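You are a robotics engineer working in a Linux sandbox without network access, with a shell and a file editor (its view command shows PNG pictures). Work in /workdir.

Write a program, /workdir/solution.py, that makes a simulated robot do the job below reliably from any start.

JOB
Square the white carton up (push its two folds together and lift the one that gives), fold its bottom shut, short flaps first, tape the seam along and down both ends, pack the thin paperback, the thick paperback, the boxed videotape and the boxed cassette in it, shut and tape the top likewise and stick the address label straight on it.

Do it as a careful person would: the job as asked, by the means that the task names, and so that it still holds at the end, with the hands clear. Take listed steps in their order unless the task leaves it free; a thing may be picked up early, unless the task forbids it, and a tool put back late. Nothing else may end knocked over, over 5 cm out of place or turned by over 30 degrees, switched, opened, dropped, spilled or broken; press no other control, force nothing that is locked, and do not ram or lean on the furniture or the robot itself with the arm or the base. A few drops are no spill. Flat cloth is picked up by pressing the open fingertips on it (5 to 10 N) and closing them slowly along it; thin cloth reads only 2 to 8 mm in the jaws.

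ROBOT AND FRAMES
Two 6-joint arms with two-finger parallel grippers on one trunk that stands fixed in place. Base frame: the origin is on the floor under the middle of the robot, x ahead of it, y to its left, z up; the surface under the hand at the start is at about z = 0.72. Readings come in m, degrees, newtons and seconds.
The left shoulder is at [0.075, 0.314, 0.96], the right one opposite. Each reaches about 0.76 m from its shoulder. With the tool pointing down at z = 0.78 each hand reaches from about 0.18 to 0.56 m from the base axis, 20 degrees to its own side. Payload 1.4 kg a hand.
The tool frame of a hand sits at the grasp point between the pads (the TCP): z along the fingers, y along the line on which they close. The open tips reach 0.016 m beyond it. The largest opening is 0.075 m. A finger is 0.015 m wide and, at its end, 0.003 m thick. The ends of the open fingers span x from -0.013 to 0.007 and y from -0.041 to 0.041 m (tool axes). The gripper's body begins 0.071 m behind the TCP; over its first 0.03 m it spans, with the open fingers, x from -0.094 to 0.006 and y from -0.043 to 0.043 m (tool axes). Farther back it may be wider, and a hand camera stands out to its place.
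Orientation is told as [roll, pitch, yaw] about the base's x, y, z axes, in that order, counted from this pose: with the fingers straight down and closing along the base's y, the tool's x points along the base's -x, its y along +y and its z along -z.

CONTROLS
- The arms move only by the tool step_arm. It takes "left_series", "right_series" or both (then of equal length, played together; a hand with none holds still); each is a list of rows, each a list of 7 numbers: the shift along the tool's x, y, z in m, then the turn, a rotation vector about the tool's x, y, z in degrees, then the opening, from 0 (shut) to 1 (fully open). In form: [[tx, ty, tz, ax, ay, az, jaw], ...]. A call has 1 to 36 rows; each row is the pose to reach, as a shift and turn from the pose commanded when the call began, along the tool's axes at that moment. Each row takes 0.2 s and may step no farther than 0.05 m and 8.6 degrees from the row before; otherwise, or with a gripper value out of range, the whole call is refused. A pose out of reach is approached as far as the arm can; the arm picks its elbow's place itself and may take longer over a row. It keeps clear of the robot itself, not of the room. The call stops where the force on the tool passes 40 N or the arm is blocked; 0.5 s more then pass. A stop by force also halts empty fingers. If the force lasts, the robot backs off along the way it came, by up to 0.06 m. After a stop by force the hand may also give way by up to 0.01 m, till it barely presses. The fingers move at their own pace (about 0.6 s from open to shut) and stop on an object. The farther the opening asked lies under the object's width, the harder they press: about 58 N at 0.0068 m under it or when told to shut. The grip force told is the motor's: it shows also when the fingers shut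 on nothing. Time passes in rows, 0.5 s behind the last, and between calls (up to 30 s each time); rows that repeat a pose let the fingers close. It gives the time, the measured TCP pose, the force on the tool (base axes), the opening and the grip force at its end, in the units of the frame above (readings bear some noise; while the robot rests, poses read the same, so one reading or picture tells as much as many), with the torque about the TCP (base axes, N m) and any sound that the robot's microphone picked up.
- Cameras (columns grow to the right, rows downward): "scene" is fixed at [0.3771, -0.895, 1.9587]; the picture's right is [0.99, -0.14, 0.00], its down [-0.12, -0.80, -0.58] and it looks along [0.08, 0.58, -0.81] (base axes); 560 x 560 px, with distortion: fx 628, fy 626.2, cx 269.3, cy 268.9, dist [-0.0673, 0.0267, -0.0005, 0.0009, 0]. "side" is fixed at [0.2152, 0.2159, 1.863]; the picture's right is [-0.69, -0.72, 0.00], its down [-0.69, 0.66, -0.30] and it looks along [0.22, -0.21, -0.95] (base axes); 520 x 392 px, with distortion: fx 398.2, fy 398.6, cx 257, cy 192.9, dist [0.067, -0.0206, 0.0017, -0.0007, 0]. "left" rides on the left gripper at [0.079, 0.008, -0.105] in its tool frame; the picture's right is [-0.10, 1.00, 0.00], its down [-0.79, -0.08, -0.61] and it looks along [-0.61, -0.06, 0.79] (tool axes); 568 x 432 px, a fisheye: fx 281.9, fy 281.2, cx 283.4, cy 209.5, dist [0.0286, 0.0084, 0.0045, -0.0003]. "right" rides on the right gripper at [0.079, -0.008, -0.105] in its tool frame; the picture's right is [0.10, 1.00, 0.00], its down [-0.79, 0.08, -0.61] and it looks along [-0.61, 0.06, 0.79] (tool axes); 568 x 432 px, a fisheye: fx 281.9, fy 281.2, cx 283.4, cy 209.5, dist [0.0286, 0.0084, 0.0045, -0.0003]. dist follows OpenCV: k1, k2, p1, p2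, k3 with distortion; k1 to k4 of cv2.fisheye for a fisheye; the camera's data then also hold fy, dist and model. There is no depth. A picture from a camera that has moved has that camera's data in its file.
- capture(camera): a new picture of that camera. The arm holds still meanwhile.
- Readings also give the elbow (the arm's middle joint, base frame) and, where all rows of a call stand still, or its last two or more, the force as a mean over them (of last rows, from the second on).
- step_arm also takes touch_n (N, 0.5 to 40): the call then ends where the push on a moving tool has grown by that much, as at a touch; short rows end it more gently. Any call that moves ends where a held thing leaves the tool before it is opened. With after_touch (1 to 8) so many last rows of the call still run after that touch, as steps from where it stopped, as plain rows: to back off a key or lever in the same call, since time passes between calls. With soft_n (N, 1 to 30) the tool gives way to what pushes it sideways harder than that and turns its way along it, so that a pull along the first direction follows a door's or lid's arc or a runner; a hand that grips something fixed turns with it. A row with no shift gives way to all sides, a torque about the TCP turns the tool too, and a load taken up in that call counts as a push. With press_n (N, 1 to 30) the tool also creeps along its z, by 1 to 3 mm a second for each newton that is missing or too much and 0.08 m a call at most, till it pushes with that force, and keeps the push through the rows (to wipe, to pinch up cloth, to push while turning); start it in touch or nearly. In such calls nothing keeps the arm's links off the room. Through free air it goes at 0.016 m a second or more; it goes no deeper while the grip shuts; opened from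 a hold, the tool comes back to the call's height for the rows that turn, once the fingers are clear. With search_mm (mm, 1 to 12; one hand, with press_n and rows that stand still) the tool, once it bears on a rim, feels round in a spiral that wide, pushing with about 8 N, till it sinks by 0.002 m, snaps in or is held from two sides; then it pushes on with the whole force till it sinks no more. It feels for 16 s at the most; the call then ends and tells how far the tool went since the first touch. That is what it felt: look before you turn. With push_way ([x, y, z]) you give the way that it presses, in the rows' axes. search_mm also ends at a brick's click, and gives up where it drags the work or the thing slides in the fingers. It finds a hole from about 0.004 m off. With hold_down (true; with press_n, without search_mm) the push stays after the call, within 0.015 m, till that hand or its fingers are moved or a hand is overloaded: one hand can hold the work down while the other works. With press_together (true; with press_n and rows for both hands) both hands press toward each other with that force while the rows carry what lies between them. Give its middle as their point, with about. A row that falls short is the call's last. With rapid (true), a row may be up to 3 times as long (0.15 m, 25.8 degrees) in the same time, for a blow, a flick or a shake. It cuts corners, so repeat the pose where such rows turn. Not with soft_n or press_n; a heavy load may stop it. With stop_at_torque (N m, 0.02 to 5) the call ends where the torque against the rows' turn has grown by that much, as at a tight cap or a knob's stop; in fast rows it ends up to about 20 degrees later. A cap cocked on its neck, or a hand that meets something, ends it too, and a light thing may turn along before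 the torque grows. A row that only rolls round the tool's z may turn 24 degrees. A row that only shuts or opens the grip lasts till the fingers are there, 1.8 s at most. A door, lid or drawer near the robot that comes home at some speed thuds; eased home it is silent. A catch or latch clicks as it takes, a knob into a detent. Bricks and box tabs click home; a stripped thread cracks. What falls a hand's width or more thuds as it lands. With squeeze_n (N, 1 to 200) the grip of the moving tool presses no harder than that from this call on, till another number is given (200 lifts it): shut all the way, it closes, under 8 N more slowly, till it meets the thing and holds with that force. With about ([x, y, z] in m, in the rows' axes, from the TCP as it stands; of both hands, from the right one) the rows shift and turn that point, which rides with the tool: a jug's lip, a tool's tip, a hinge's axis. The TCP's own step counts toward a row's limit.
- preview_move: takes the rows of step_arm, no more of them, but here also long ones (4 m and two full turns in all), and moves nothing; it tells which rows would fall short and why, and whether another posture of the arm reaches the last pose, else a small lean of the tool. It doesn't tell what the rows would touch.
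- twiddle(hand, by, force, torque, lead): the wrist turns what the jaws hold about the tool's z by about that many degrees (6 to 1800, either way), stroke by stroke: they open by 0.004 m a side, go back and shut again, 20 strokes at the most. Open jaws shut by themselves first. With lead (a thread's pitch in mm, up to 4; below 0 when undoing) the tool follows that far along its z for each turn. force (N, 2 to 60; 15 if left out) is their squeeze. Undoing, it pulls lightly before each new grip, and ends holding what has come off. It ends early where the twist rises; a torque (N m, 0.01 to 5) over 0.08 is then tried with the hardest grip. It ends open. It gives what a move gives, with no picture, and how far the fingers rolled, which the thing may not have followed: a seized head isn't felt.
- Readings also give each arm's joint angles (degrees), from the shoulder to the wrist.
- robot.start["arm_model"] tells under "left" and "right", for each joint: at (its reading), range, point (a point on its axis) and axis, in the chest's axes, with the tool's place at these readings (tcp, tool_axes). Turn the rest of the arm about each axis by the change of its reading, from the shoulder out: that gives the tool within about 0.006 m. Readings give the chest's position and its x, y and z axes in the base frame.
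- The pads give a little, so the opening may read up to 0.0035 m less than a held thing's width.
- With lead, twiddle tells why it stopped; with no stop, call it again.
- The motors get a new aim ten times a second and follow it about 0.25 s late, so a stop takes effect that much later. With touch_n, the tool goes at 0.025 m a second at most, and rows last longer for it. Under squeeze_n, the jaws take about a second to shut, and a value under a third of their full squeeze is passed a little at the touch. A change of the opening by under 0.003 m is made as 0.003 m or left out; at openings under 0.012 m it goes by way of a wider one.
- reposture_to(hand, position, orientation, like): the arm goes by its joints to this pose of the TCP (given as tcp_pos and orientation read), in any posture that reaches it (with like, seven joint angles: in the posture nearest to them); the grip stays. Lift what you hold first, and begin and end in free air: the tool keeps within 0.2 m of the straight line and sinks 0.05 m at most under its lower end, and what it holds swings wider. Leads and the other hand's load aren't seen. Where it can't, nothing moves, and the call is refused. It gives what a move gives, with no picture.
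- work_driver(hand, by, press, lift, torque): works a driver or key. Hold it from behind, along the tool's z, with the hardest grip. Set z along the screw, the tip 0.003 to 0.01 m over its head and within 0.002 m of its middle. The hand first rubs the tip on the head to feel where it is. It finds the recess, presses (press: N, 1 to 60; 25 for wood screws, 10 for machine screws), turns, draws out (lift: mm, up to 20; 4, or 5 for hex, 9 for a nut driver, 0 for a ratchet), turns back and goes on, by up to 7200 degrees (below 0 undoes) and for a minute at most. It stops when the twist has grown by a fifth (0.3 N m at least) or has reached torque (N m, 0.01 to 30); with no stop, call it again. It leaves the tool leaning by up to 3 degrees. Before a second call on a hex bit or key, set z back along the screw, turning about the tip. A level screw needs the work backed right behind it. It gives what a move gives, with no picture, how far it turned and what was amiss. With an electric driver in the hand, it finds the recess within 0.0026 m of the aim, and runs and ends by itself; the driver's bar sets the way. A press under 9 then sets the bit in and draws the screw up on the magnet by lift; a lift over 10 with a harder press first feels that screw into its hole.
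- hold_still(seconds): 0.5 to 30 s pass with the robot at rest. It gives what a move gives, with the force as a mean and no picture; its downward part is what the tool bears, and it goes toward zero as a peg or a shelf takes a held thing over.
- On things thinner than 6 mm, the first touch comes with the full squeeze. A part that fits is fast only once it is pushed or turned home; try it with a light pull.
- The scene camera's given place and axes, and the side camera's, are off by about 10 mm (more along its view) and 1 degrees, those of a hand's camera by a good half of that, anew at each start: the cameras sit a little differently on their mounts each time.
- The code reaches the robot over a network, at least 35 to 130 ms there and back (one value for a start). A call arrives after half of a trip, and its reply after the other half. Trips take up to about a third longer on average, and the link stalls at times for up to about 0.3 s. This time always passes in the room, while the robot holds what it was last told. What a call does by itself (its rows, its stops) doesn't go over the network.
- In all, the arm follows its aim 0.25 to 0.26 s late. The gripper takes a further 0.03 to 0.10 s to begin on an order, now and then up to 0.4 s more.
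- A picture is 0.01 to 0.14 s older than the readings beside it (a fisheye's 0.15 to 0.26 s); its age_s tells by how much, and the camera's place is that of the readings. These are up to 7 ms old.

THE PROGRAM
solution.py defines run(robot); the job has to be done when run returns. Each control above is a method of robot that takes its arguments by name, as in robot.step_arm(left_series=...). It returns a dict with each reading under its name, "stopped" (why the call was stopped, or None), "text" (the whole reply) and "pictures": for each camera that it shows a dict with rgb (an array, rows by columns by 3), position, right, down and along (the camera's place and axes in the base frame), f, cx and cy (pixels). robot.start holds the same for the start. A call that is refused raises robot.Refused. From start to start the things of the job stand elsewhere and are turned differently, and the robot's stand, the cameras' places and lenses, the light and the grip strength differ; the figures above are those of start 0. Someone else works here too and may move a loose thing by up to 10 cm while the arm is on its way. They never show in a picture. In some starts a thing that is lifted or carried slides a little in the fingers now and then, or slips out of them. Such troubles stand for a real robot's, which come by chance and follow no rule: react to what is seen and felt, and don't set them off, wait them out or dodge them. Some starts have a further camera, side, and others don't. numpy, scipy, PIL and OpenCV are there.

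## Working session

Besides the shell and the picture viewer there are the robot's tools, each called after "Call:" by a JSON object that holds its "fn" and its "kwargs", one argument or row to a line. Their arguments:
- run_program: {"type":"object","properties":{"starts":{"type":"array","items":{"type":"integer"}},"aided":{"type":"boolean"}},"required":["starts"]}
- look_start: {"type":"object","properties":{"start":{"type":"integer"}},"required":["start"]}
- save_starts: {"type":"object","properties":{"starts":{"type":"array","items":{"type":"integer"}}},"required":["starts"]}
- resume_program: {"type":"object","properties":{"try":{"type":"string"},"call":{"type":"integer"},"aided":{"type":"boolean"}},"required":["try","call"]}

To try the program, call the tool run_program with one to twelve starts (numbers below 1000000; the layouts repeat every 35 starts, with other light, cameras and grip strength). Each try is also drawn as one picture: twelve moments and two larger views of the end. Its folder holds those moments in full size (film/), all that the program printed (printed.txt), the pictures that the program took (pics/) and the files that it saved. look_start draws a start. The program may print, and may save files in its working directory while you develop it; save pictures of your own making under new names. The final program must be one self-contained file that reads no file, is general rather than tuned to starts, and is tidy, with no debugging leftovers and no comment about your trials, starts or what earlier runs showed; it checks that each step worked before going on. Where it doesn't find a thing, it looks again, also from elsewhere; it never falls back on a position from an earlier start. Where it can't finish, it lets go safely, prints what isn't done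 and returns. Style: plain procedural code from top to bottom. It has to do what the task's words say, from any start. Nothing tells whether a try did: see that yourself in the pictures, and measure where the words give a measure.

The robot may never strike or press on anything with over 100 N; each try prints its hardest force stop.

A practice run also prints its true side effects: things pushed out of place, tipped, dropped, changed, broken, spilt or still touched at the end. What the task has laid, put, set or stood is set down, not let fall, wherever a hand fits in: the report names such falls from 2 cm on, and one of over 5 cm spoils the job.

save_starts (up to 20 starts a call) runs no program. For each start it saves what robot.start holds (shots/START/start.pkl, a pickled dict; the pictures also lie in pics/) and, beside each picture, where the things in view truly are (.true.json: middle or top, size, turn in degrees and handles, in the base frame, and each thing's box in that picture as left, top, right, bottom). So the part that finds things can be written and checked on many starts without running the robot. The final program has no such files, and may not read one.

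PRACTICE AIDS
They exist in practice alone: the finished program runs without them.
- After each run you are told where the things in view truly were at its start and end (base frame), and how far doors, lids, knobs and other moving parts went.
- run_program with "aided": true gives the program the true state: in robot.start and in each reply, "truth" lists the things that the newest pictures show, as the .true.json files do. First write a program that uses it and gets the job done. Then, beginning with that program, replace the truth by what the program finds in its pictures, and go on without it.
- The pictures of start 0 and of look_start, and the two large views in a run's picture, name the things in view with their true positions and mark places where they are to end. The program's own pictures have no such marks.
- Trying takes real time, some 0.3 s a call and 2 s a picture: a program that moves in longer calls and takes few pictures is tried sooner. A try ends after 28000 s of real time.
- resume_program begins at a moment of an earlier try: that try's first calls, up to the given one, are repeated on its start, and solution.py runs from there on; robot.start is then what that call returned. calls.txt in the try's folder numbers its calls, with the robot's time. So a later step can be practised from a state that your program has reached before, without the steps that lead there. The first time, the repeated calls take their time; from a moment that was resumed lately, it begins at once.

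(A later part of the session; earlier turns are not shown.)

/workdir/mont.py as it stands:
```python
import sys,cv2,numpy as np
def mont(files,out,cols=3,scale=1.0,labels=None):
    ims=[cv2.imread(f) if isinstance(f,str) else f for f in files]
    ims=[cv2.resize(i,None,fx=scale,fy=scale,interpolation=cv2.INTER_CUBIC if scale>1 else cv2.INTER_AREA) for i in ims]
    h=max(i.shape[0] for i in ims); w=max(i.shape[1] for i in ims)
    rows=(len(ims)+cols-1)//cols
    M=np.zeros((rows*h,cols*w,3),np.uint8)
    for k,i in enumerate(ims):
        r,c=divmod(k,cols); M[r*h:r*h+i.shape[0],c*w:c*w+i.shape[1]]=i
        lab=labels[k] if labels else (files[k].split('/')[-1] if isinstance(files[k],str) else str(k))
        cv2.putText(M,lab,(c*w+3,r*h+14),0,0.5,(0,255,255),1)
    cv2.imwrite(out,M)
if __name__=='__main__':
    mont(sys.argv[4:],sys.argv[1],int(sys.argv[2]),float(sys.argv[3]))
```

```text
truly, at the start (base frame, m): white carton middle [0.455, 0.063, 0.722], turned -75.0 degrees; thin paperback middle [0.329, 0.349, 0.782], turned -15.0 degrees; white carton inside top [0.4, 0.049, 0.798], turned -75.0 degrees; thick paperback middle [0.383, 0.335, 0.783], turned -15.0 degrees; boxed videotape middle [0.44, 0.319, 0.78], turned -15.0 degrees; boxed cassette middle [0.491, 0.305, 0.763], turned -15.0 degrees; address label middle [0.394, -0.455, 0.803], turned -89.0 degrees; label feeder middle [0.42, -0.455, 0.765], turned -89.0 degrees; taping board middle [0.458, -0.386, 0.724], turned -89.0 degrees; blue tape gun middle [0.455, -0.312, 0.757], turned 3.0 degrees; white carton right bottom flap middle [0.409, -0.14, 0.724], turned to -0.0 degrees (shut 90.0, open 0.0); order rack middle [0.41, 0.327, 0.735], turned -15.0 degrees; white carton back bottom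 flap middle [0.396, -0.108, 0.731], turned to 0.0 degrees (shut 90.0, open 0.0)
truly, at the end (base frame, m): white carton middle [0.484, -0.053, 0.785], turned -92.0 degrees; address label middle [0.39, -0.048, 0.85], turned -3.0 degrees; white carton right top flap middle [0.404, -0.124, 0.844], turned to 89.9 degrees (shut 90.0, open 0.0); white carton back top flap middle [0.369, -0.049, 0.848], turned to 90.2 degrees (shut 90.0, open 0.0); white carton right wall middle [0.403, -0.162, 0.785], turned to 89.8 degrees (shut 90.0, open 0.0); white carton front top flap middle [0.446, -0.052, 0.848], turned to 90.1 degrees (shut 90.0, open 0.0); white carton left top flap middle [0.41, 0.023, 0.844], turned to 89.9 degrees (shut 90.0, open 0.0); white carton back wall middle [0.33, -0.048, 0.785], turned to 90.2 degrees (shut 90.0, open 0.0); white carton left wall middle [0.411, 0.061, 0.785], turned to 89.8 degrees (shut 90.0, open 0.0); order rack middle [0.409, 0.328, 0.735], turned -15.0 degrees; blue tape gun middle [0.452, -0.317, 0.757], turned 2.0 degrees; label feeder middle [0.42, -0.455, 0.765], turned -89.0 degrees; taping board middle [0.458, -0.386, 0.724], turned -89.0 degrees
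truly, parts that move: white carton right bottom flap turns from 90 (shut) to 0 (open) degrees: -0 at the start, -2.2 to 118.2 on the way, 89.7 at the end; white carton back bottom flap turns from 90 (shut) to 0 (open) degrees: 0 at the start, -23.6 to 90.3 on the way, 90 at the end; white carton back wall turns from 90 (shut) to 0 (open) degrees: 178 at the start, 45 to 178 on the way, 90.2 at the end; white carton right wall turns from 90 (shut) to 0 (open) degrees: 2 at the start, 2 to 135.1 on the way, 89.8 at the end; white carton left bottom flap turns from 90 (shut) to 0 (open) degrees: 0 at the start, 0 to 107 on the way, 89.7 at the end; white carton front bottom flap turns from 90 (shut) to 0 (open) degrees: 0 at the start, -2.6 to 90.3 on the way, 90 at the end; white carton left wall turns from 90 (shut) to 0 (open) degrees: 2 at the start, 2 to 135.1 on the way, 89.8 at the end; white carton back top flap turns from 90 (shut) to 0 (open) degrees: 0 at the start, -1.2 to 90.3 on the way, 90.2 at the end
The carton is packed, taped and labelled.

start 132: the program ran to its end; ended at 669 s after 532 calls; force stops 0; side effects: none; picture: runs/122_start132/film.png
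truly, at the start (base frame, m): white carton middle [0.446, 0.068, 0.722], turned -84.0 degrees; thin paperback middle [0.417, 0.274, 0.782], turned 88.0 degrees; white carton inside top [0.389, 0.062, 0.798], turned -84.0 degrees; thick paperback middle [0.418, 0.33, 0.783], turned 88.0 degrees; boxed videotape middle [0.42, 0.39, 0.78], turned 88.0 degrees; boxed cassette middle [0.422, 0.443, 0.763], turned 88.0 degrees; address label middle [0.485, -0.428, 0.803], turned -80.0 degrees; white carton back bottom flap middle [0.36, -0.091, 0.731], turned to 0.0 degrees (shut 90.0, open 0.0); white carton left bottom flap middle [0.346, 0.093, 0.728], turned to 0.0 degrees (shut 90.0, open 0.0); white carton front bottom flap middle [0.345, 0.058, 0.722], turned to 0.0 degrees (shut 90.0, open 0.0); order rack middle [0.419, 0.358, 0.735], turned 88.0 degrees; white carton left wall middle [0.443, 0.103, 0.728], turned to 2.0 degrees (shut 90.0, open 0.0); white carton back wall middle [0.461, -0.081, 0.731], turned to 178.0 degrees (shut 90.0, open 0.0); white carton left top flap middle [0.54, 0.112, 0.728], turned to 0.0 degrees (shut 90.0, open 0.0); white carton front top flap middle [0.547, 0.078, 0.722], turned to 0.0 degrees (shut 90.0, open 0.0); white carton back top flap middle [0.562, -0.072, 0.731], turned to 0.0 degrees (shut 90.0, open 0.0)
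truly, at the end (base frame, m): thin paperback middle [0.402, 0.274, 0.782], turned 70.0 degrees; white carton inside top [0.445, 0.099, 0.798], turned -105.0 degrees; thick paperback middle [0.418, 0.33, 0.783], turned 74.0 degrees; boxed videotape middle [0.42, 0.39, 0.78], turned 74.0 degrees; boxed cassette middle [0.422, 0.443, 0.763], turned 74.0 degrees; address label middle [0.485, -0.428, 0.803], turned -80.0 degrees; white carton left bottom flap middle [0.415, 0.143, 0.728], turned to 0.0 degrees (shut 90.0, open 0.0); white carton front bottom flap middle [0.402, 0.11, 0.722], turned to 0.2 degrees (shut 90.0, open 0.0); white carton right bottom flap middle [0.359, -0.069, 0.724], turned to 0.1 degrees (shut 90.0, open 0.0); white carton back bottom flap middle [0.364, -0.035, 0.731], turned to 0.0 degrees (shut 90.0, open 0.0); white carton right wall middle [0.453, -0.095, 0.724], turned to 2.0 degrees (shut 90.0, open 0.0); order rack middle [0.419, 0.358, 0.735], turned 88.0 degrees; white carton back wall middle [0.462, -0.06, 0.731], turned to 178.0 degrees (shut 90.0, open 0.0); white carton left wall middle [0.509, 0.118, 0.728], turned to 2.0 degrees (shut 90.0, open 0.0); blue tape gun middle [0.523, -0.277, 0.757], turned 12.0 degrees; white carton right top flap middle [0.547, -0.119, 0.724], turned to -0.0 degrees (shut 90.0, open 0.0)
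truly, parts that move: white carton back bottom flap turns from 90 (shut) to 0 (open) degrees: 0 at the start, 0 to 0 on the way, 0 at the end; white carton left bottom flap turns from 90 (shut) to 0 (open) degrees: 0 at the start, 0 to 0 on the way, 0 at the end; white carton front bottom flap turns from 90 (shut) to 0 (open) degrees: 0 at the start, 0 to 0.2 on the way, 0.2 at the end; white carton left wall turns from 90 (shut) to 0 (open) degrees: 2 at the start, 2 to 2 on the way, 2 at the end; white carton back wall turns from 90 (shut) to 0 (open) degrees: 178 at the start, 178 to 178 on the way, 178 at the end; white carton left top flap turns from 90 (shut) to 0 (open) degrees: 0 at the start, 0 to 0 on the way, 0 at the end; white carton front top flap turns from 90 (shut) to 0 (open) degrees: 0 at the start, 0 to 0.1 on the way, 0.1 at the end; white carton back top flap turns from 90 (shut) to 0 (open) degrees: 0 at the start, 0 to 0.1 on the way, 0.1 at the end
Stopped: the carton is not squared up. Not done: square the carton up, stand the carton bottom up, crease the near bottom flap, fold the short bottom flaps, fold the long bottom flaps, tape the bottom, lay the carton down, stand the carton on its bottom, pack the thin paperback, pack the thick paperback, pack the boxed videotape, pack the boxed cassette, crease the near top flap, fold the short top flaps, fold the long top flaps, tape the top, put the tape gun back, stick the label on.

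start 133: the program ran to its end; ended at 1102 s after 694 calls; force stops 0; side effects: none; picture: runs/122_start133/film.png
truly, at the start (base frame, m): white carton middle [0.436, 0.114, 0.722], turned -90.0 degrees; thin paperback middle [0.569, 0.502, 0.782], turned -121.0 degrees; white carton inside top [0.379, 0.115, 0.798], turned -90.0 degrees; thick paperback middle [0.54, 0.454, 0.783], turned -121.0 degrees; boxed videotape middle [0.509, 0.403, 0.78], turned -121.0 degrees; boxed cassette middle [0.482, 0.358, 0.763], turned -121.0 degrees; address label middle [0.468, -0.427, 0.803], turned -84.0 degrees; white carton back bottom flap middle [0.333, -0.035, 0.731], turned to 0.0 degrees (shut 90.0, open 0.0); white carton back wall middle [0.435, -0.036, 0.731], turned to 178.0 degrees (shut 90.0, open 0.0); white carton front bottom flap middle [0.334, 0.115, 0.722], turned to 0.0 degrees (shut 90.0, open 0.0); white carton left bottom flap middle [0.338, 0.15, 0.728], turned to 0.0 degrees (shut 90.0, open 0.0); white carton left wall middle [0.436, 0.149, 0.728], turned to 2.0 degrees (shut 90.0, open 0.0); white carton back top flap middle [0.536, -0.036, 0.731], turned to 0.0 degrees (shut 90.0, open 0.0); white carton front top flap middle [0.537, 0.114, 0.722], turned to 0.0 degrees (shut 90.0, open 0.0); white carton left top flap middle [0.533, 0.149, 0.728], turned to 0.0 degrees (shut 90.0, open 0.0); blue tape gun middle [0.516, -0.279, 0.757], turned 8.0 degrees
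truly, at the end (base frame, m): white carton middle [0.526, -0.036, 0.785], turned -94.0 degrees; address label middle [0.43, -0.032, 0.85], turned -5.0 degrees; white carton right top flap middle [0.443, -0.104, 0.844], turned to 89.8 degrees (shut 90.0, open 0.0); white carton back top flap middle [0.41, -0.028, 0.848], turned to 90.1 degrees (shut 90.0, open 0.0); white carton right wall middle [0.44, -0.142, 0.785], turned to 89.5 degrees (shut 90.0, open 0.0); white carton left top flap middle [0.455, 0.043, 0.844], turned to 89.8 degrees (shut 90.0, open 0.0); white carton back wall middle [0.372, -0.025, 0.785], turned to 90.5 degrees (shut 90.0, open 0.0); white carton left wall middle [0.458, 0.081, 0.785], turned to 89.5 degrees (shut 90.0, open 0.0); white carton front top flap middle [0.488, -0.033, 0.848], turned to 90.1 degrees (shut 90.0, open 0.0); blue tape gun middle [0.513, -0.279, 0.757], turned 8.0 degrees; label feeder middle [0.494, -0.425, 0.765], turned -84.0 degrees; taping board middle [0.525, -0.353, 0.724], turned -84.0 degrees; order rack middle [0.526, 0.43, 0.735], turned -121.0 degrees
truly, parts that move: white carton back bottom flap turns from 90 (shut) to 0 (open) degrees: 0 at the start, -17.5 to 90.3 on the way, 90 at the end; white carton back wall turns from 90 (shut) to 0 (open) degrees: 178 at the start, 45 to 178 on the way, 90.5 at the end; white carton front bottom flap turns from 90 (shut) to 0 (open) degrees: 0 at the start, -3.4 to 90.3 on the way, 90.1 at the end; white carton left bottom flap turns from 90 (shut) to 0 (open) degrees: 0 at the start, 0 to 103.1 on the way, 89.7 at the end; white carton left wall turns from 90 (shut) to 0 (open) degrees: 2 at the start, 2 to 135 on the way, 89.5 at the end; white carton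 back top flap turns from 90 (shut) to 0 (open) degrees: 0 at the start, -1.4 to 90.3 on the way, 90.1 at the end; white carton front top flap turns from 90 (shut) to 0 (open) degrees: 0 at the start, -11.8 to 90.3 on the way, 90.1 at the end; white carton left top flap turns from 90 (shut) to 0 (open) degrees: 0 at the start, 0 to 94.1 on the way, 89.8 at the end
The carton is packed, taped and labelled.
```

```bash
cd /workdir && cat runs/122_start128/printed.txt | tail -20 && echo ---- && cat runs/122_start132/printed.txt | tail -20; ls runs/122_start128 | head -20; cat dev.py
```

```text
Stopped: the tape gun is not gripped. Not done: tape the bottom, lay the carton down, stand the carton on its bottom, pack the thin paperback, pack the thick paperback, pack the boxed videotape, pack the boxed cassette, crease the near top flap, fold the short top flaps, fold the long top flaps, tape the top, put the tape gun back, stick the label on.
While letting go: the tape gun is not gripped.
----
Stopped: the carton is not squared up. Not done: square the carton up, stand the carton bottom up, crease the near bottom flap, fold the short bottom flaps, fold the long bottom flaps, tape the bottom, lay the carton down, stand the carton on its bottom, pack the thin paperback, pack the thick paperback, pack the boxed videotape, pack the boxed cassette, crease the near top flap, fold the short top flaps, fold the long top flaps, tape the top, put the tape gun back, stick the label on.
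calls.txt
film
film.png
pics
printed.txt
solution.py
import pickle,glob,sys,json,time
for _n in open('/workdir/src/ORDER').read().split(): exec(compile(open(f'/workdir/src/{_n}.py').read(),f'/workdir/src/{_n}.py','exec'))
np.set_printoptions(precision=4, suppress=True, linewidth=200)
sys.path.insert(0,'/workdir')
from mont import mont
def start(s): return pickle.load(open(f'/workdir/shots/{s}/start.pkl','rb'))
def rundir(run=None):
    if not run: return sorted(glob.glob('/workdir/runs/*'))[-1]
    return (glob.glob('/workdir/runs/'+run) or glob.glob('/workdir/runs/'+run+'_*'))[0]
def looks(run=None,lo=0,hi=99999):
    out=[]
    for f in sorted(glob.glob(rundir(run)+'/look_*.pkl')):
        if lo<=int(f.split('_')[-2])<=hi:
            d=pickle.load(open(f,'rb')); c=d['cam']; c.update(rgb=cv2.imdecode(c['rgb'],1),truth=d['truth'],n=d['n'],state=d['state']); out.append(c)
    return out
def states(run=None):
    out={}
    with open(rundir(run)+'/states.pkl','rb') as f:
        while True:
            try: n,t=pickle.load(f); out.setdefault(n,t)
            except EOFError: return out
def bgr(i): return np.ascontiguousarray(i[...,::-1])
def true_things(s):
    out={}
    for f in sorted(glob.glob(f'/workdir/shots/{s}/pics/*.true.json')):
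        for t in json.load(open(f))['things']: out[t['name']]=t
    return out
def sheet(ims,cols,name='a',scale=1):
    ims=list(ims); ims+=[0*ims[0]]*(-len(ims)%cols)
    im=np.vstack([np.hstack(ims[k:k+cols]) for k in range(0,len(ims),cols)])
    cv2.imwrite(f'/workdir/v/{name}.png',cv2.resize(im,None,fx=scale,fy=scale,interpolation=cv2.INTER_AREA if scale<1 else cv2.INTER_CUBIC))
load_arms(start(9))
for _h in HANDS: S[_h].update(load=[],weight=None)
def surveys(*runs):
    DS=pickle.load(open('/workdir/old/survey060.pkl','rb')) if not runs else {}
    for d in sorted(sum([glob.glob(f'/workdir/runs/{r}_*/survey.pkl') for r in runs or ['*']],[])):
        run=d.split('/')[-2]; s=int(run.split('start')[1])
        if s in DS: continue
        C=looks(run)[:18]
        for c,(a,R) in zip(C,pickle.load(open(d,'rb'))): c['at'],c['R']=a,R
        DS[s]=C
    for C in DS.values():
        for c in C: c.setdefault('name',c.get('hand'))
    return DS
LAYOUTS=pickle.load(open('/workdir/old/layouts.pkl','rb'))
def draw(cam,c,kind=None):
    im=bgr(cam['rgb']).copy() if kind is None else cv2.cvtColor(np.uint8(card_paint(cam)*255),cv2.COLOR_GRAY2BGR)
    im[cam['hidden']>0]//=2
    w,n=outline(cam,c); px=project(cam,rims(c).reshape(-1,3))
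    for p in px[w]: cv2.circle(im,(int(p[0]*16),int(p[1]*16)),16,(0,0,255),-1,shift=4)
    return im

def setup(s):
    """room from the truth of a layout"""
    S.clear(); load_arms(start(s)); T=LAYOUTS[s]
    S["room"]={"table": [box((0.6, 0, TABLE - 0.05), (0.75, 2, 0.1))], "trunk": [box((-0.035, 0, 0.665), (0.41, 0.92, 0.41))]}
    flat=lambda p: vec(p[0],p[1],TABLE)
    l=T['address label']; lab=(flat(l['centre']),(l['yaw']+180)%180-90); put('label',lab)
    put('board',(beside(lab,0.065,0.068),lab[1])); put('gun',(beside(S['board'],-0.094,0.053),lab[1]+2))
    a,b=vec(*T['thin paperback']['centre']),vec(*T['boxed cassette']['centre']); rack=(flat((a+b)/2),math.degrees(math.atan2(*(b-a)[1::-1]))-90); put('rack',rack)
    for n,i in ITEMS.items(): put(n,(beside(rack,0,i['slot']),rack[1]))
    if 'white carton' in T:
        c=T['white carton']; put_carton(lying(vec(*c['centre'])+rot(EZ,c['yaw'])@vec(0.075,0,0),c['yaw'],2))
    else:
        w=T.get('white carton left wall') or T['white carton back wall']; ax=w['axis']; yaw=math.degrees(math.atan2(ax[1],ax[0]))+90
        put_carton(lying(vec(*w['centre'])+rot(EZ,yaw)@vec(0.11 if 'left' in w['name'] else -0.075,0,0),yaw,2))
    S['edge']=0.29
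    for h in HANDS: S[h]['mount']=(vec(0.079,0,-0.105),np.eye(3)); S[h].update(load=[],weight=None)
def plan_view(extra=(),size=380):
    im=np.full((size*3//5,size,3),255,np.uint8); k=size/1.3
    pt=lambda p:(int((0.65-p[1])*k),int((0.9-p[0])*k))
    for col,boxes in [((150,150,150),obstacles('table','carton')),((0,160,0),S['room'].get('carton',[]))]+list(extra):
        for c,h,R in boxes:
            P=c+(np.array(list(np.ndindex(2,2,2)))*2-1)*h@R.T
            cv2.polylines(im,[cv2.convexHull(np.array([pt(p) for p in P]))],True,col,1)
    return im
def crop(c,p,r,size=256):
    u,v=project(c,p).astype(int); im=cv2.copyMakeBorder(bgr(c['rgb']),400,400,400,400,0)
    return cv2.resize(im[v+400-r:v+400+r,u+400-r:u+400+r],(size,size),interpolation=cv2.INTER_CUBIC)
def marks(run):
    import re
    return [(m[1],int(m[2])) for m in re.finditer(r'#### mark (.*) call (\d+)',open(rundir(run)+'/log.txt').read())]
def runs(prefix): return sorted((d.split('/')[-1] for d in glob.glob(f'/workdir/runs/{prefix}_*')),key=lambda r:int(r.split('start')[1]))
def tag(im,text): cv2.putText(im,text,(3,14),0,0.5,(0,255,255),1); return im
def strip(r,cam,lo,hi,r_=100,p=(0.44,-0.03,0.85),size=256):
    """crops of the program's own pictures (tidy runs), by picture number"""
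    import os
    ims=[]
    for f in sorted(glob.glob(f'/workdir/runs/{r}/pics/*_{cam}.png')):
        if not lo<=int(os.path.basename(f).split('_')[0])<=hi: continue
        j=json.load(open(f.replace('.png','.json'))); im=cv2.imread(f); F=j.get('f',j.get('fx'))
        x=(np.array(p)-j['position']); z=x@j['along']; u=int(j['cx']+F*(x@j['right'])/z); v=int(j['cy']+F*(x@j['down'])/z)
        im=cv2.copyMakeBorder(im,200,200,200,200,0)[v+200-r_:v+200+r_,u+200-r_:u+200+r_]
        ims.append(tag(cv2.resize(im,(size,size),interpolation=cv2.INTER_CUBIC),os.path.basename(f)[:3]))
    return ims
```

```bash
cd /workdir && cat src/gun.py
```

```text
# ---------------------------------------------------------------- handling the tape gun

ROLL, ROLLER = vec(0.13, 0.027, 0.0235), vec(0.234, -0.033, 0.002)
GUN_BALLS = np.vstack([line((-0.05, 0, 0), (0.05, 0, 0), 6, 0.014), line((0.16, -0.02, 0), (0.228, -0.022, 0), 4, 0.025)]
                      + [[0.129 + 0.025 * cosd(a), 0.027 + 0.025 * sind(a), 0, 0.029] for a in range(0, 360, 45)])


def gun_grip(x, slope, side):
    """A hand's pose in the gun's frame; side is -1 where the hand's camera is over the tape roll."""
    return vec(x, 0, -0.004), axes((cosd(slope), 0, -sind(slope)), y=side * EY)


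PLAIN_GRIP, TAPING_GRIP = gun_grip(0.018, 90, 1), gun_grip(0.04, 88, -1)


def over_gun(spot, grip, lift=0.0, jaw=0.0):
    R = rot(EZ, spot[1])
    return spot[0] + R @ grip[0] + (HANDLE - TABLE + lift) * EZ, R @ grip[1], jaw


def gun_balls(spot, lift=0.0):
    return np.c_[GUN_BALLS[:, :3] @ rot(EZ, spot[1]).T + spot[0] + (HANDLE - TABLE + lift) * EZ, GUN_BALLS[:, 3]]


def parking():
    """A place on the board where the gun lies turned so far that the hand can also take it the other way round."""
    board, things = S["board"], obstacles("table", "gun", "board")

    def spot(x):
        return beside(board, x[0], x[1]), board[1] + x[2]

    def merit(x):
        rests = vec((0.1, 0.02), (0.15, 0.02)) @ rot(EZ, x[2])[:2, :2].T + x[:2]
        ways = [over_gun(spot(x), grip, lift, 0.6) for grip in (PLAIN_GRIP, TAPING_GRIP) for lift in (0, 0.06)]
        return min(gap(gun_balls(spot(x)), things), ease("right", ways, "table", "gun", "board"), (vec(0.165, 0.13) - np.abs(rests)).min(),
                   0.02 if x[2] > 0 else 0.015)
    starts = [(x, y, yaw) for x, y in ((-0.19, -0.03), (-0.19, 0.0), (-0.17, 0.02)) for yaw in (35, 50, 65, 80)]
    starts += [(x, y, yaw) for x, y in ((0, 0.1), (0.04, 0.1), (-0.04, 0.12)) for yaw in (-50, -65, -80)]
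    x, room = search(merit, starts, (0.015, 0.015, 6), 200)
    log("   parking", x, room)
    return spot(x)


def gun_load(at, R):
    return np.c_[(GUN_BALLS[:, :3] - at) @ R, GUN_BALLS[:, 3]]


def hold_gun(at, R):
    """Notes the hand's pose in the frame of the gun that it holds."""
    S["grip"] = at, R
    S["right"].update(load=[gun_load(at, R)], weight=(4.5, (vec(0.11, 0.01, 0) - at) @ R))


def see_gun():
    """Notes how far the gun has slid and tipped in the fingers, by the edges of its tape roll in the hand's camera."""
    cam, hand, (at, R) = unmasked(look("right")), S["right"], S["grip"]
    warm = np.clip(cv2.GaussianBlur(paint(cam, "warm"), (0, 0), 1.5), 0, 0.7)
    rings = ROLL + vec(0.0392, 0.0368, 0.0548, 0.0572)[:, None, None] * np.array([(cosd(a), sind(a), 0) for a in range(100, 261, 4)])

    def merit(x):
        values, seen = sample(cam, warm, project(cam, hand["p"] + (rings - at - (x[0], x[1], 0)) @ rot(EY, x[2]) @ R @ hand["R"].T))
        return ((values[::2] - values[1::2]) * (seen[::2] & seen[1::2])).mean()
    x, contrast = search(merit, [(x / 1000, 0, pitch) for x in range(-24, 9, 2) for pitch in range(-24, 7, 2)], (0.001, 0.001, 0.7), 200)
    log("   see gun", np.round(x * (1000, 1000, 1), 1), contrast, hand["width"])
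    if contrast > 0.2:
        hold_gun(at + x[0] * EX, rot(EY, x[2]) @ R)


def room_at_gun(spot, grip):
    return ease("right", [over_gun(spot, grip, lift, 0.64) for lift in (0, 0.04)], "table", "board", "gun")


def drag_gun(shift):
    """Slides the gun with the fingertips pressed on the middle of its tape roll."""
    hub, R = beside(S["gun"], *ROLL[:2], 0.786 - TABLE), rot(EZ, S["gun"][1]) @ rot(EY, -15) @ DOWN
    travel("right", finger(hub + 0.03 * EZ, R, 0))
    reach_to("right", finger(hub + 0.008 * EZ, R, 0))
    go(right=[leaning("right", finger(hub + part * shift, R, 0), 8 * part * unit(shift) - 12 * EZ) for part in (0, 0.3, 1)], step=0.008, rest=1)
    show("dragged", ["right"])
    go(right=[(S["right"]["p"], R), (S["right"]["p"] + 0.05 * EZ,)])
    put("gun", (S["gun"][0] + shift, S["gun"][1]))


def take_gun(grip):
    """Grips the gun's handle, and notes how the gun lies in the hand."""
    hand = S["right"]
    for _ in range(6):
        old = S["gun"]
        travel("right", over_gun(old, grip, 0.1, 1.0), rest=1)
        put("gun", spot_of("gun", pictures("right"), old[0], 0.12, old[1], 40, ["right"]))
        at, yaw = spot = S["gun"]
        log("   room at gun", room_at_gun(spot, grip))
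        if grip is TAPING_GRIP and room_at_gun(spot, grip) < 0:
            raise Again("the tape gun lies the wrong way")
        if np.linalg.norm(at - old[0]) > 0.02 or abs(wrapped(yaw - old[1])) > 8:
            continue
        if room_at_gun(spot, grip) < 0:
            drag_gun(max((rot(EZ, a) @ vec(0.03, 0, 0) for a in range(0, 360, 30)), key=lambda shift: room_at_gun((at + shift, yaw), grip)))
            continue
        for lift in (0.04, 0.0):
            reach_to("right", over_gun(spot, grip, lift, 0.64))
        go(right=(None, None, 0), rest=2, squeeze_n=200)
        x, _, z = (hand["p"] - at - (HANDLE - TABLE) * EZ) @ rot(EZ, yaw)
        if 0.016 < hand["width"] < 0.028 and z < 0.006:
            hold_gun(vec(x, 0, z), axes((hand["R"][:, 2] @ rot(EZ, yaw)) * vec(1, 0, 1), y=grip[1][:, 1]))
            S.setdefault("gun's place", spot)
            del S["room"]["gun"]
            tg("taken")
            return
        let_go("right", 0.6, 0.08 * EZ)
    raise Trouble("the tape gun is not gripped")


def lay_gun(spot):
    go(right=[over_gun(spot, S["grip"], 0.025), over_gun(spot, S["grip"], -0.002)], step=0.008, rest=1)
    let_go("right", 0.6, 0.1 * EZ)
    put("gun", spot)


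def park_held_gun():
    see_gun()
    travel("right", over_gun(S["parking"], S["grip"], 0.07), rest=1)
    see_gun()
    lay_gun(S["parking"])


def shift_gun(to):
    """Carries the gun from where it lies to another place on the board."""
    take_gun(PLAIN_GRIP)
    at, yaw = S["gun"]
    spots = [(at + t * (to[0] - at), yaw + t * wrapped(to[1] - yaw)) for t in np.linspace(0, 1, 7)]
    lift = max((0.025, 0.09), key=lambda z: min(ease("right", [over_gun(spot, S["grip"], z) for spot in spots[1:-1]], "table", "board"), 0.008))
    go(right=[over_gun(spot, S["grip"], lift) for spot in spots], step=0.02)
    snap("right"); tg("carried %g" % lift)
    lay_gun(to)


def recover_gun():
    """Lays the gun down if it is still held, or looks for it below the hand from which it has slipped."""
    if S["right"]["load"]:
        park_held_gun()
    if "gun" not in S["room"]:
        hand, (at, R) = S["right"], S["grip"]
        R = hand["R"] @ R.T
        below = (hand["p"] - R @ at) * vec(1, 1, 0) + TABLE * EZ
        put("gun", spot_of("gun", pictures() + [view("right", below)], below, 0.25, hands=["right"]))


def park_gun():
    recover_gun()
    if room_at_gun(S["gun"], TAPING_GRIP) < 0.003:
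        shift_gun(S["parking"])


def return_gun():
    recover_gun()
    at, yaw = S["gun's place"]
    if np.linalg.norm(S["gun"][0] - at) > 0.015 or abs(wrapped(S["gun"][1] - yaw)) > 8:
        shift_gun((at, yaw))
```

```bash
cd /workdir && cat src/square.py
```

```text
# ---------------------------------------------------------------- squaring the carton up

FOLD = 0.187
LEANS = (20, 25)
BITES = [(0.0034, 0.0084), (0.0034, 0.0084), (0.0028, 0.0076), (0.004, 0.0092), (0.0034, 0.0084), (0.0034, 0.0084)]
STRADDLE = (0.0, 0.0146)


def fold_axes(yaw, lean, pitch):
    return rot(EZ, yaw + 90) @ rot(EX, lean) @ rot(EY, -pitch) @ DOWN


def bite_jaw(k, height):
    """The opening at which a leaning hand with one fingertip on the table has the other at the height of the crease."""
    return max(0.0, height / sind(LEANS[k]) - 0.0046) / 0.075


def fold_way(k, middle, yaw, pitch, height):
    """The way point that stands the left (0) or right (1) hand on the table beside its fold."""
    side, jaw = 2 * k - 1, k * bite_jaw(k, height)
    out = FOLD + 0.007 + (jaw * 0.075 + 0.0046) * cosd(LEANS[k])
    return finger(middle + rot(EZ, yaw) @ vec(side * out, 0, 0), fold_axes(yaw, side * LEANS[k], pitch), jaw, -side)


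def flat_rim(at, yaw):
    corners = np.c_[oblong(0, 0, 0.374, 0.276), np.full(4, TABLE + 0.004)] @ rot(EZ, yaw).T + vec(at[0], at[1], 0)
    return np.vstack([line(a, b, 9, 0)[1:] for a, b in zip(corners, np.roll(corners, 1, 0))])


def room_to_square(at, yaw):
    """How much room there is to square the carton up at a place, the point between the hands, and the best pitch for each."""
    d, along = rot(EZ, yaw).T[:2]
    rim = min(gap(flat_rim(at, yaw), obstacles("table", "carton")) + 0.008, at[0] - FOLD * abs(d[0]) - 0.07 * abs(d[1]) - S["edge"])
    stances = []
    for offset in (0, -0.03)[:1 + (rim > -0.01)]:
        middle, hands = vec(at[0], at[1], TABLE) + offset * along, []
        for k, h in enumerate(HANDS):
            options = []
            for pitch in (0, 8, 16):
                later = (finger(middle - 0.045 * d, fold_axes(yaw, -34, pitch), 0, -1),
                         finger(middle + 0.17 * d + 0.15 * EZ, fold_axes(yaw, LEANS[1], pitch), 0.2, 1))[k]
                room = ease(h, [fold_way(k, middle, yaw, pitch, BITES[0][k]), later], "table", "carton")
                options.append((min(room, 0.024) - 1.5e-4 * pitch + 0.08 * offset, pitch))
            hands.append(max(options))
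        stances.append((min(rim, hands[0][0], hands[1][0]), middle, (hands[0][1], hands[1][1])))
    return max(stances, key=lambda stance: stance[0])


def flat_spot():
    """The middle and the turn of the carton, as if it lay flat from its left fold on."""
    c = S["carton"]
    return (c["at"] + WIDE / 2 * (1 - cosd(c["shear"])) * c["R"][:, 0]) * vec(1, 1, 0) + TABLE * EZ, heading(c["R"][:, 0])


def slide_path(to):
    """Places (x, y, turn) by which the flat carton can slide to another, and the least gap that it keeps on the way."""
    (at, yaw), things = flat_spot(), obstacles("table", "carton")
    path = np.linspace((at[0], at[1], yaw), to, 3 + int(max(abs(to[2] - yaw) / 10, np.linalg.norm(to[:2] - at[:2]) / 0.03)))
    least = 0.012
    for x in path[1:-1]:
        rim = flat_rim(x[:2], x[2])
        room, y = max((min(gap(rim + (0, y, 0, 0), things), 0.012) - 0.05 * abs(y), y) for y in (0, -0.01, 0.01, -0.02, 0.02, -0.03, 0.03))
        least, x[1] = min(least, room), x[1] + y
    return path, least


def place_to_square():
    """The roomiest place (x, y, turn) near by to which the flat carton can slide."""
    at, yaw = flat_spot()

    def merit(x):
        room = min(room_to_square(x[:2], x[2])[0], 0.02) - 0.02 * np.linalg.norm(x[:2] - at[:2]) - 4e-5 * abs(x[2] - yaw)
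        return room + (1.5 * min(slide_path(x)[1] - 0.004, 0) if room > -0.01 else -0.1)
    lane = (S["rack"][0][1] + S["board"][0][1]) / 2
    starts = [(x, lane + y, w) for x in np.arange(0.35, 0.51, 0.03) for y in (0, 0.015, 0.03, 0.045) for w in range(-120, -59, 10)]
    return search(merit, [(at[0], at[1], yaw)] + starts, (0.015, 0.01, 5), 200)[0]


def flat_has_moved():
    if S["carton"]["shear"] > 10:
        return not watch()
    if not has_moved("flat carton", flat_spot(), pictures(*HANDS)):
        return False
    find_flat(*flat_spot())
    return True


def find_flat(at, yaw):
    aside(*HANDS)
    put_carton(lying(*spot_of("flat carton", pictures(*HANDS), at, 0.15, yaw, 60), 2))


def slide_flat(to):
    """Drags the flat carton toward a place with a fingertip of each hand pressed on it."""
    path = slide_path(to)[0]
    path = path[np.abs(path[:, 2] - path[0, 2]) < 56]
    paths = {}
    for h, side in zip(HANDS, (1, -1)):
        def ways(out, tilt):
            R = rot(EZ, heading(vec(*path[0, :2], 0) + side * 0.1 * EY - S[h]["shoulder"])) @ rot(EY, -tilt) @ DOWN
            return [finger(vec(x, y, TABLE) + rot(EZ, turn - path[:, 2].mean()) @ vec(0, side * out, 0.01), R, 0.0) for x, y, turn in path]
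        paths[h] = max((ways(out, tilt) for tilt in (15, 25, 35) for out in (0.1, 0.085)), key=lambda w: min(ease(h, w, "table", "carton"), 0.02))
        travel(h, moved(paths[h][0], 0.05 * EZ))
    if flat_has_moved():
        return
    drag = {h: 3 * (ways[-1][0] - ways[0][0]) / (np.linalg.norm(ways[-1][0] - ways[0][0]) + 0.003) - 4 * EZ for h, ways in paths.items()}
    go(**{h: [moved(ways[0], 0.01 * EZ), leaning(h, ways[0], -4 * EZ)] for h, ways in paths.items()}, step=0.015, rest=1)
    goals = {h: finger_now(h) + ways[-1][0] - ways[0][0] for h, ways in paths.items()}
    go(**{h: [leaning(h, way, drag[h]) for way in ways[1:]] for h, ways in paths.items()}, step=0.012, rest=1)
    for _ in range(2):
        lack = {h: (goals[h] - finger_now(h)) * vec(1, 1, 0) for h in HANDS}
        go(**{h: (S[h]["aim"][0] + np.clip(lack[h], -0.015, 0.015),) for h in HANDS}, step=0.008, rest=1)
    go(**{h: [(S[h]["p"], S[h]["R"]), (S[h]["p"] + 0.05 * EZ,)] for h in HANDS}, step=0.02)
    log("   slid to", path[-1])
    find_flat(vec(*path[-1, :2], TABLE), path[-1, 2])


def feel_table(**ways):
    """Lowers the hands to way points in short steps, each till it bears on the table."""
    go(**{h: [moved(way, 0.015 * EZ), moved(way, 0.007 * EZ)] for h, way in ways.items()}, step=0.012, rest=1)
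    for z in np.arange(5, -9, -1.5) / 1000:
        go(**{h: moved(way, z * EZ) for h, way in ways.items()})
        ways = {h: way for h, way in ways.items() if z > 0.004 or S[h]["force"][2] < 6.5}
        if not ways:
            return


def span():
    return np.linalg.norm(finger_now("left", -1) - finger_now("right", 1))


def close_in(R, d, width):
    """Steers the left fingertips along just over the table till the carton is between both hands, and tells whether it is."""
    aim = finger_now("left", -1) + 0.0026 * EZ
    level = aim[2]
    for _ in range(24):
        go(left=finger(aim, R, 0.0, -1))
        tip = finger_now("left", -1)
        log("      in", np.round(1000 * vec((aim - tip) @ d, aim[2] - level, tip[2] - level, span()), 1), np.round([S["left"]["force"] @ d, S["left"]["force"][2]]))
        if S["last"]["stopped"] or span() < width - 0.012 or aim[2] < level - 0.012:
            return False
        if (aim - tip) @ d > 0.008 and span() < width + 0.008 and tip[2] > level - 0.002:
            return True
        aim = aim + 0.7 * (level - tip[2]) * EZ + 0.003 * (abs(level - tip[2]) < 0.0012) * d
    return False


def swung(shear, d):
    """How far the fold that gives has risen from where it lay."""
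    return WIDE * ((cosd(shear) - 1) * d + (sind(shear) - sind(2)) * EZ)


def push_folds(middle, yaw, pitches, heights):
    """Pushes the folds together and lifts the one that gives till the carton is past square; gives where its left fold ends.
    A flat carton is taken by both creases and slides toward the right hand; a half open one is pushed against the left."""
    d, first, flat = rot(EZ, yaw) @ EX, S["carton"]["shear"], heights != STRADDLE
    left, right = (fold_way(k, middle, yaw, pitches[k], heights[k]) for k in (0, 1))

    def width(shear):
        return np.linalg.norm((LONG + WIDE + 0.004) * d + swung(shear, d))

    def folds(shear, lift=0.002):
        shift = flat * np.interp(shear, (45, 90), (0, 0.14)) * d
        return staying + shift + flat * np.interp(shear, (40, 45, 85, 92), (0, 0.01, 0.01, 0.005)) * EZ, rising + shift + swung(shear, d) + lift * EZ

    def left_at(p, force, lean=LEANS[0]):
        return leaning("left", finger(p, fold_axes(yaw, -lean, pitches[0]), bite_jaw(0, heights[0]), -1), force)

    def right_at(p, force, lean=LEANS[1]):
        return leaning("right", finger(p, fold_axes(yaw, lean, pitches[1]), right[2], 1), force, p)

    def squeeze(*steps):
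        pairs = [(folds(shear, lift), push, np.interp(shear, (45, 92), (20, 34))) for shear, push, lift in steps]
        return not go(left=[left_at(a, push * (unit(c - a) if flat else d - 0.5 * EZ), lean) for (a, c), push, lean in pairs],
                      right=[right_at(c, push * unit(a - c)) for (a, c), push, _ in pairs], step=0.02, turn=5)["stopped"]

    def leave():
        fold = finger_now("left", -1)
        go(**{h: [(S[h]["p"] + 0.003 * EZ, S[h]["R"]), (S[h]["p"] - 0.06 * S[h]["R"][:, 2],)] for h in HANDS}, step=0.02)
        return fold
    if flat:
        feel_table(left=left, right=right)
        rising = finger_now("right", 1)
    else:
        for back in (0.025, 0.0):
            reach_to("right", moved(right, swung(first, d) - 0.031 * d + back * (EZ + 0.4 * d)))
        feel_table(left=left)
        rising = middle + (FOLD - 0.034) * d + 0.012 * EZ
    level = finger_now("left", -1)[2] + heights[0] - 0.0046 * sind(LEANS[0])
    log("   landed", np.round(1000 * (finger_now("left", 1)[2] - TABLE), 1), np.round(1000 * (finger_now("right", -1)[2] - TABLE), 1), S["left"]["force"][2], S["right"]["force"][2], pitches)
    if flat and not close_in(left[1], d, width(2)):
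        return leave()
    staying = vec(*finger_now("left", -1)[:2], level)
    if flat:
        go(left=left_at(staying, 3 * d - 6 * EZ), rest=2)
        log("   planted", np.round(1000 * (finger_now("left", -1) - staying), 1), S["left"]["force"], span())
        go(left=left_at(staying, 11 * d - 4 * EZ), right=right_at(rising, -8 * d - 3 * EZ), step=0.02, turn=5)
        log("   bitten", np.round(1000 * (finger_now("left", -1) - staying), 1), S["left"]["force"], span())
        if not squeeze(*[(2, push, 0.02) for push in (12, 14, 17, 20, 23)], (8, 25, 0.012), (15, 21, 0.005), (25, 14, 0.002), (40, 10, 0.002)):
            return leave()
        tt("40"); log("   span", span(), np.round(1000 * (finger_now("left", -1) - staying), 1))
        if not -0.027 < span() - width(40) < 0.011:
            squeeze((20, 10, 0), (2, 8, 0), (2, 0, 0))
            return leave()
    if not squeeze(*[(shear, 8, 0.002) for shear in ((45, 55, 65, 75, 85, 92) if flat else np.linspace(first, 92, 7))]):
        return leave()
    a, c = folds(92)
    log("   square", np.round(1000 * (finger_now("left", -1) - a), 1), S["left"]["force"], span()); tt("92")
    for sunk in np.arange(0, 0.011, 0.002):
        go(left=left_at(a, 0 * d, 34), right=right_at(c - sunk * EZ, -4 * d - 10 * EZ), step=0.01)
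        log("   pressed", sunk, S["right"]["force"])
        if S["right"]["force"][2] > 2.5:
            break
    else:
        go(right=[right_at(c + swung(shear, d) - swung(92, d), -3 * d) for shear in (80, 65, 50, 35)], step=0.02)
        return leave()
    go(left=[left_at(a - 0.03 * d + 0.02 * EZ, 0 * d, 30), left_at(a - 0.06 * d + 0.21 * EZ, 0 * d)])
    for shears in ((100, 110, 120, 130, 138), (141,), (144,)):
        go(right=[right_at(folds(shear)[1] - sunk * EZ, -4 * sind(shear) * d - 10 * EZ, 22 - (shear - 90) * 0.2) for shear in shears], step=0.02)
        log("   over", shears[-1], S["right"]["force"]); tt("over")
        if S["right"]["force"][2] > 14 or S["last"]["stopped"]:
            break
    note(S["robot"].hold_still(seconds=10))
    go(right=[right_at(folds(shear)[1], 0 * d, 12) for shear in range(135, 89, -9)], step=0.02)
    go(right=moved(S["right"]["aim"] + (None,), 0.02 * d + 0.06 * EZ))
    return a


def find_lying(fold, yaw):
    """Finds the carton near where its left fold was, however far it has opened."""
    aside(*HANDS)
    cams, d = pictures(*HANDS), rot(EZ, yaw) @ EX
    guesses = [lying(fold + (LONG + WIDE * cosd(shear)) / 2 * d, yaw, shear) for shear in (88, 65, 45, 25)]
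    c = fit_carton(cams, guesses[0], shear=15)
    if c["seen"] < 0.65:
        fits = [fit_carton(cams, guess, 0.04, 10, 15, rise=0.01) for guess in guesses + [search_carton(cams, guess) for guess in guesses]]
        c = max(fits, key=lambda fit: fit["seen"])
    log("   fit", c["at"], heading(c["R"][:, 0]), c["shear"], c["seen"]); tt("after")
    if c["seen"] > 0.6 and c["shear"] > 10:
        put_carton(c)
    else:
        find_flat(fold + FOLD * d, yaw)


def square_up():
    slides = 0
    for bite in BITES:
        for _ in range(7):
            at, yaw = flat_spot()
            room, middle, pitches = room_to_square(at, yaw)
            log("   room", room, at, yaw, middle - at, pitches)
            if room < 0.012 - 0.002 * slides and S["carton"]["shear"] < 10:
                to = place_to_square()
                if room_to_square(to[:2], to[2])[0] > room + 0.003:
                    slide_flat(to)
                    slides += 1
                    continue
            mark("placed")
            heights = bite if S["carton"]["shear"] < 10 else STRADDLE
            for k, h in enumerate(HANDS):
                rise = 0.05 * EZ + k * swung(S["carton"]["shear"], rot(EZ, yaw) @ EX)
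                travel(h, moved(fold_way(k, middle, yaw, pitches[k], heights[k]), rise))
            if not flat_has_moved():
                find_lying(push_folds(middle, yaw, pitches, heights) + at - middle, yaw)
                break
        if abs(S["carton"]["shear"] - 90) < 20:
            return
    raise Trouble("the carton is not squared up")
```

View /workdir/runs/122_start128/film.png

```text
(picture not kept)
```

View /workdir/runs/122_start132/film.png

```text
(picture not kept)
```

```bash
cd /workdir && tail -130 runs/122_start128/calls.txt | cut -c1-200
```

```text
186 317.2 s capture
187 317.3 s capture
188 317.5 s capture
189 319.7 s step_arm
190 320.8 s step_arm
191 322.3 s step_arm
192 323.1 s step_arm
193 324.7 s step_arm
194 327.0 s step_arm
195 328.8 s step_arm
196 331.4 s step_arm
197 336.3 s step_arm
198 338.8 s step_arm
199 338.9 s capture
200 339.0 s capture
201 339.1 s capture
202 339.2 s capture
203 342.1 s step_arm
204 342.2 s capture
205 342.4 s capture
206 342.5 s capture
207 344.1 s step_arm
208 345.6 s step_arm
209 349.0 s step_arm
210 349.2 s capture
211 349.3 s capture
212 349.4 s capture
213 355.7 s step_arm
214 355.8 s capture
215 355.9 s capture
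216 356.0 s capture
217 358.4 s step_arm
218 359.2 s step_arm
219 360.6 s step_arm
220 362.0 s step_arm
221 364.0 s step_arm
222 364.1 s capture
223 366.6 s step_arm
224 368.4 s step_arm
225 370.6 s step_arm
226 371.4 s step_arm
227 373.6 s step_arm
228 373.7 s capture
229 373.9 s capture
230 378.6 s step_arm
231 378.7 s capture
232 382.5 s step_arm
233 382.6 s capture
234 382.7 s capture
235 382.9 s capture
236 385.2 s step_arm
237 386.2 s step_arm
238 387.0 s step_arm
239 388.4 s step_arm
240 389.4 s step_arm
241 390.9 s step_arm
242 393.3 s step_arm
243 394.5 s step_arm
244 394.6 s capture
245 394.7 s capture
246 394.9 s capture
247 398.1 s step_arm
248 398.2 s capture
249 398.3 s capture
250 398.4 s capture
251 400.1 s step_arm
252 401.3 s step_arm
253 402.4 s step_arm
254 405.6 s step_arm
255 407.0 s step_arm
256 408.5 s step_arm
257 408.6 s capture
258 408.7 s capture
259 408.8 s capture
260 410.5 s step_arm
261 410.6 s capture
262 410.8 s capture
263 410.9 s capture
264 412.6 s step_arm
265 413.9 s step_arm
266 414.9 s step_arm
267 415.7 s step_arm
268 418.9 s step_arm
269 420.4 s step_arm
270 421.8 s step_arm
271 421.9 s capture
272 422.0 s capture
273 422.1 s capture
274 424.0 s step_arm
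275 426.1 s step_arm
276 426.9 s step_arm
277 428.9 s step_arm
278 430.3 s step_arm
279 430.4 s capture
280 430.6 s capture
281 430.7 s capture
282 432.4 s step_arm
283 432.7 s capture
284 432.8 s capture
285 432.9 s capture
286 434.7 s step_arm
287 436.0 s step_arm
288 436.8 s step_arm
289 440.2 s step_arm
290 441.6 s step_arm
291 443.1 s step_arm
292 443.2 s capture
293 443.3 s capture
294 443.4 s capture
295 445.1 s step_arm
296 445.2 s capture
297 445.3 s capture
298 445.4 s capture
299 447.1 s step_arm
300 448.3 s step_arm
301 449.4 s step_arm
302 452.8 s step_arm
303 454.2 s step_arm
304 455.6 s step_arm
305 455.7 s capture
306 455.8 s capture
307 455.9 s capture
308 457.6 s step_arm
309 457.7 s capture
310 457.8 s capture
311 458.0 s capture
312 462.3 s step_arm
313 463.1 s reposture_to
314 468.2 s step_arm
315 469.0 s reposture_to
```

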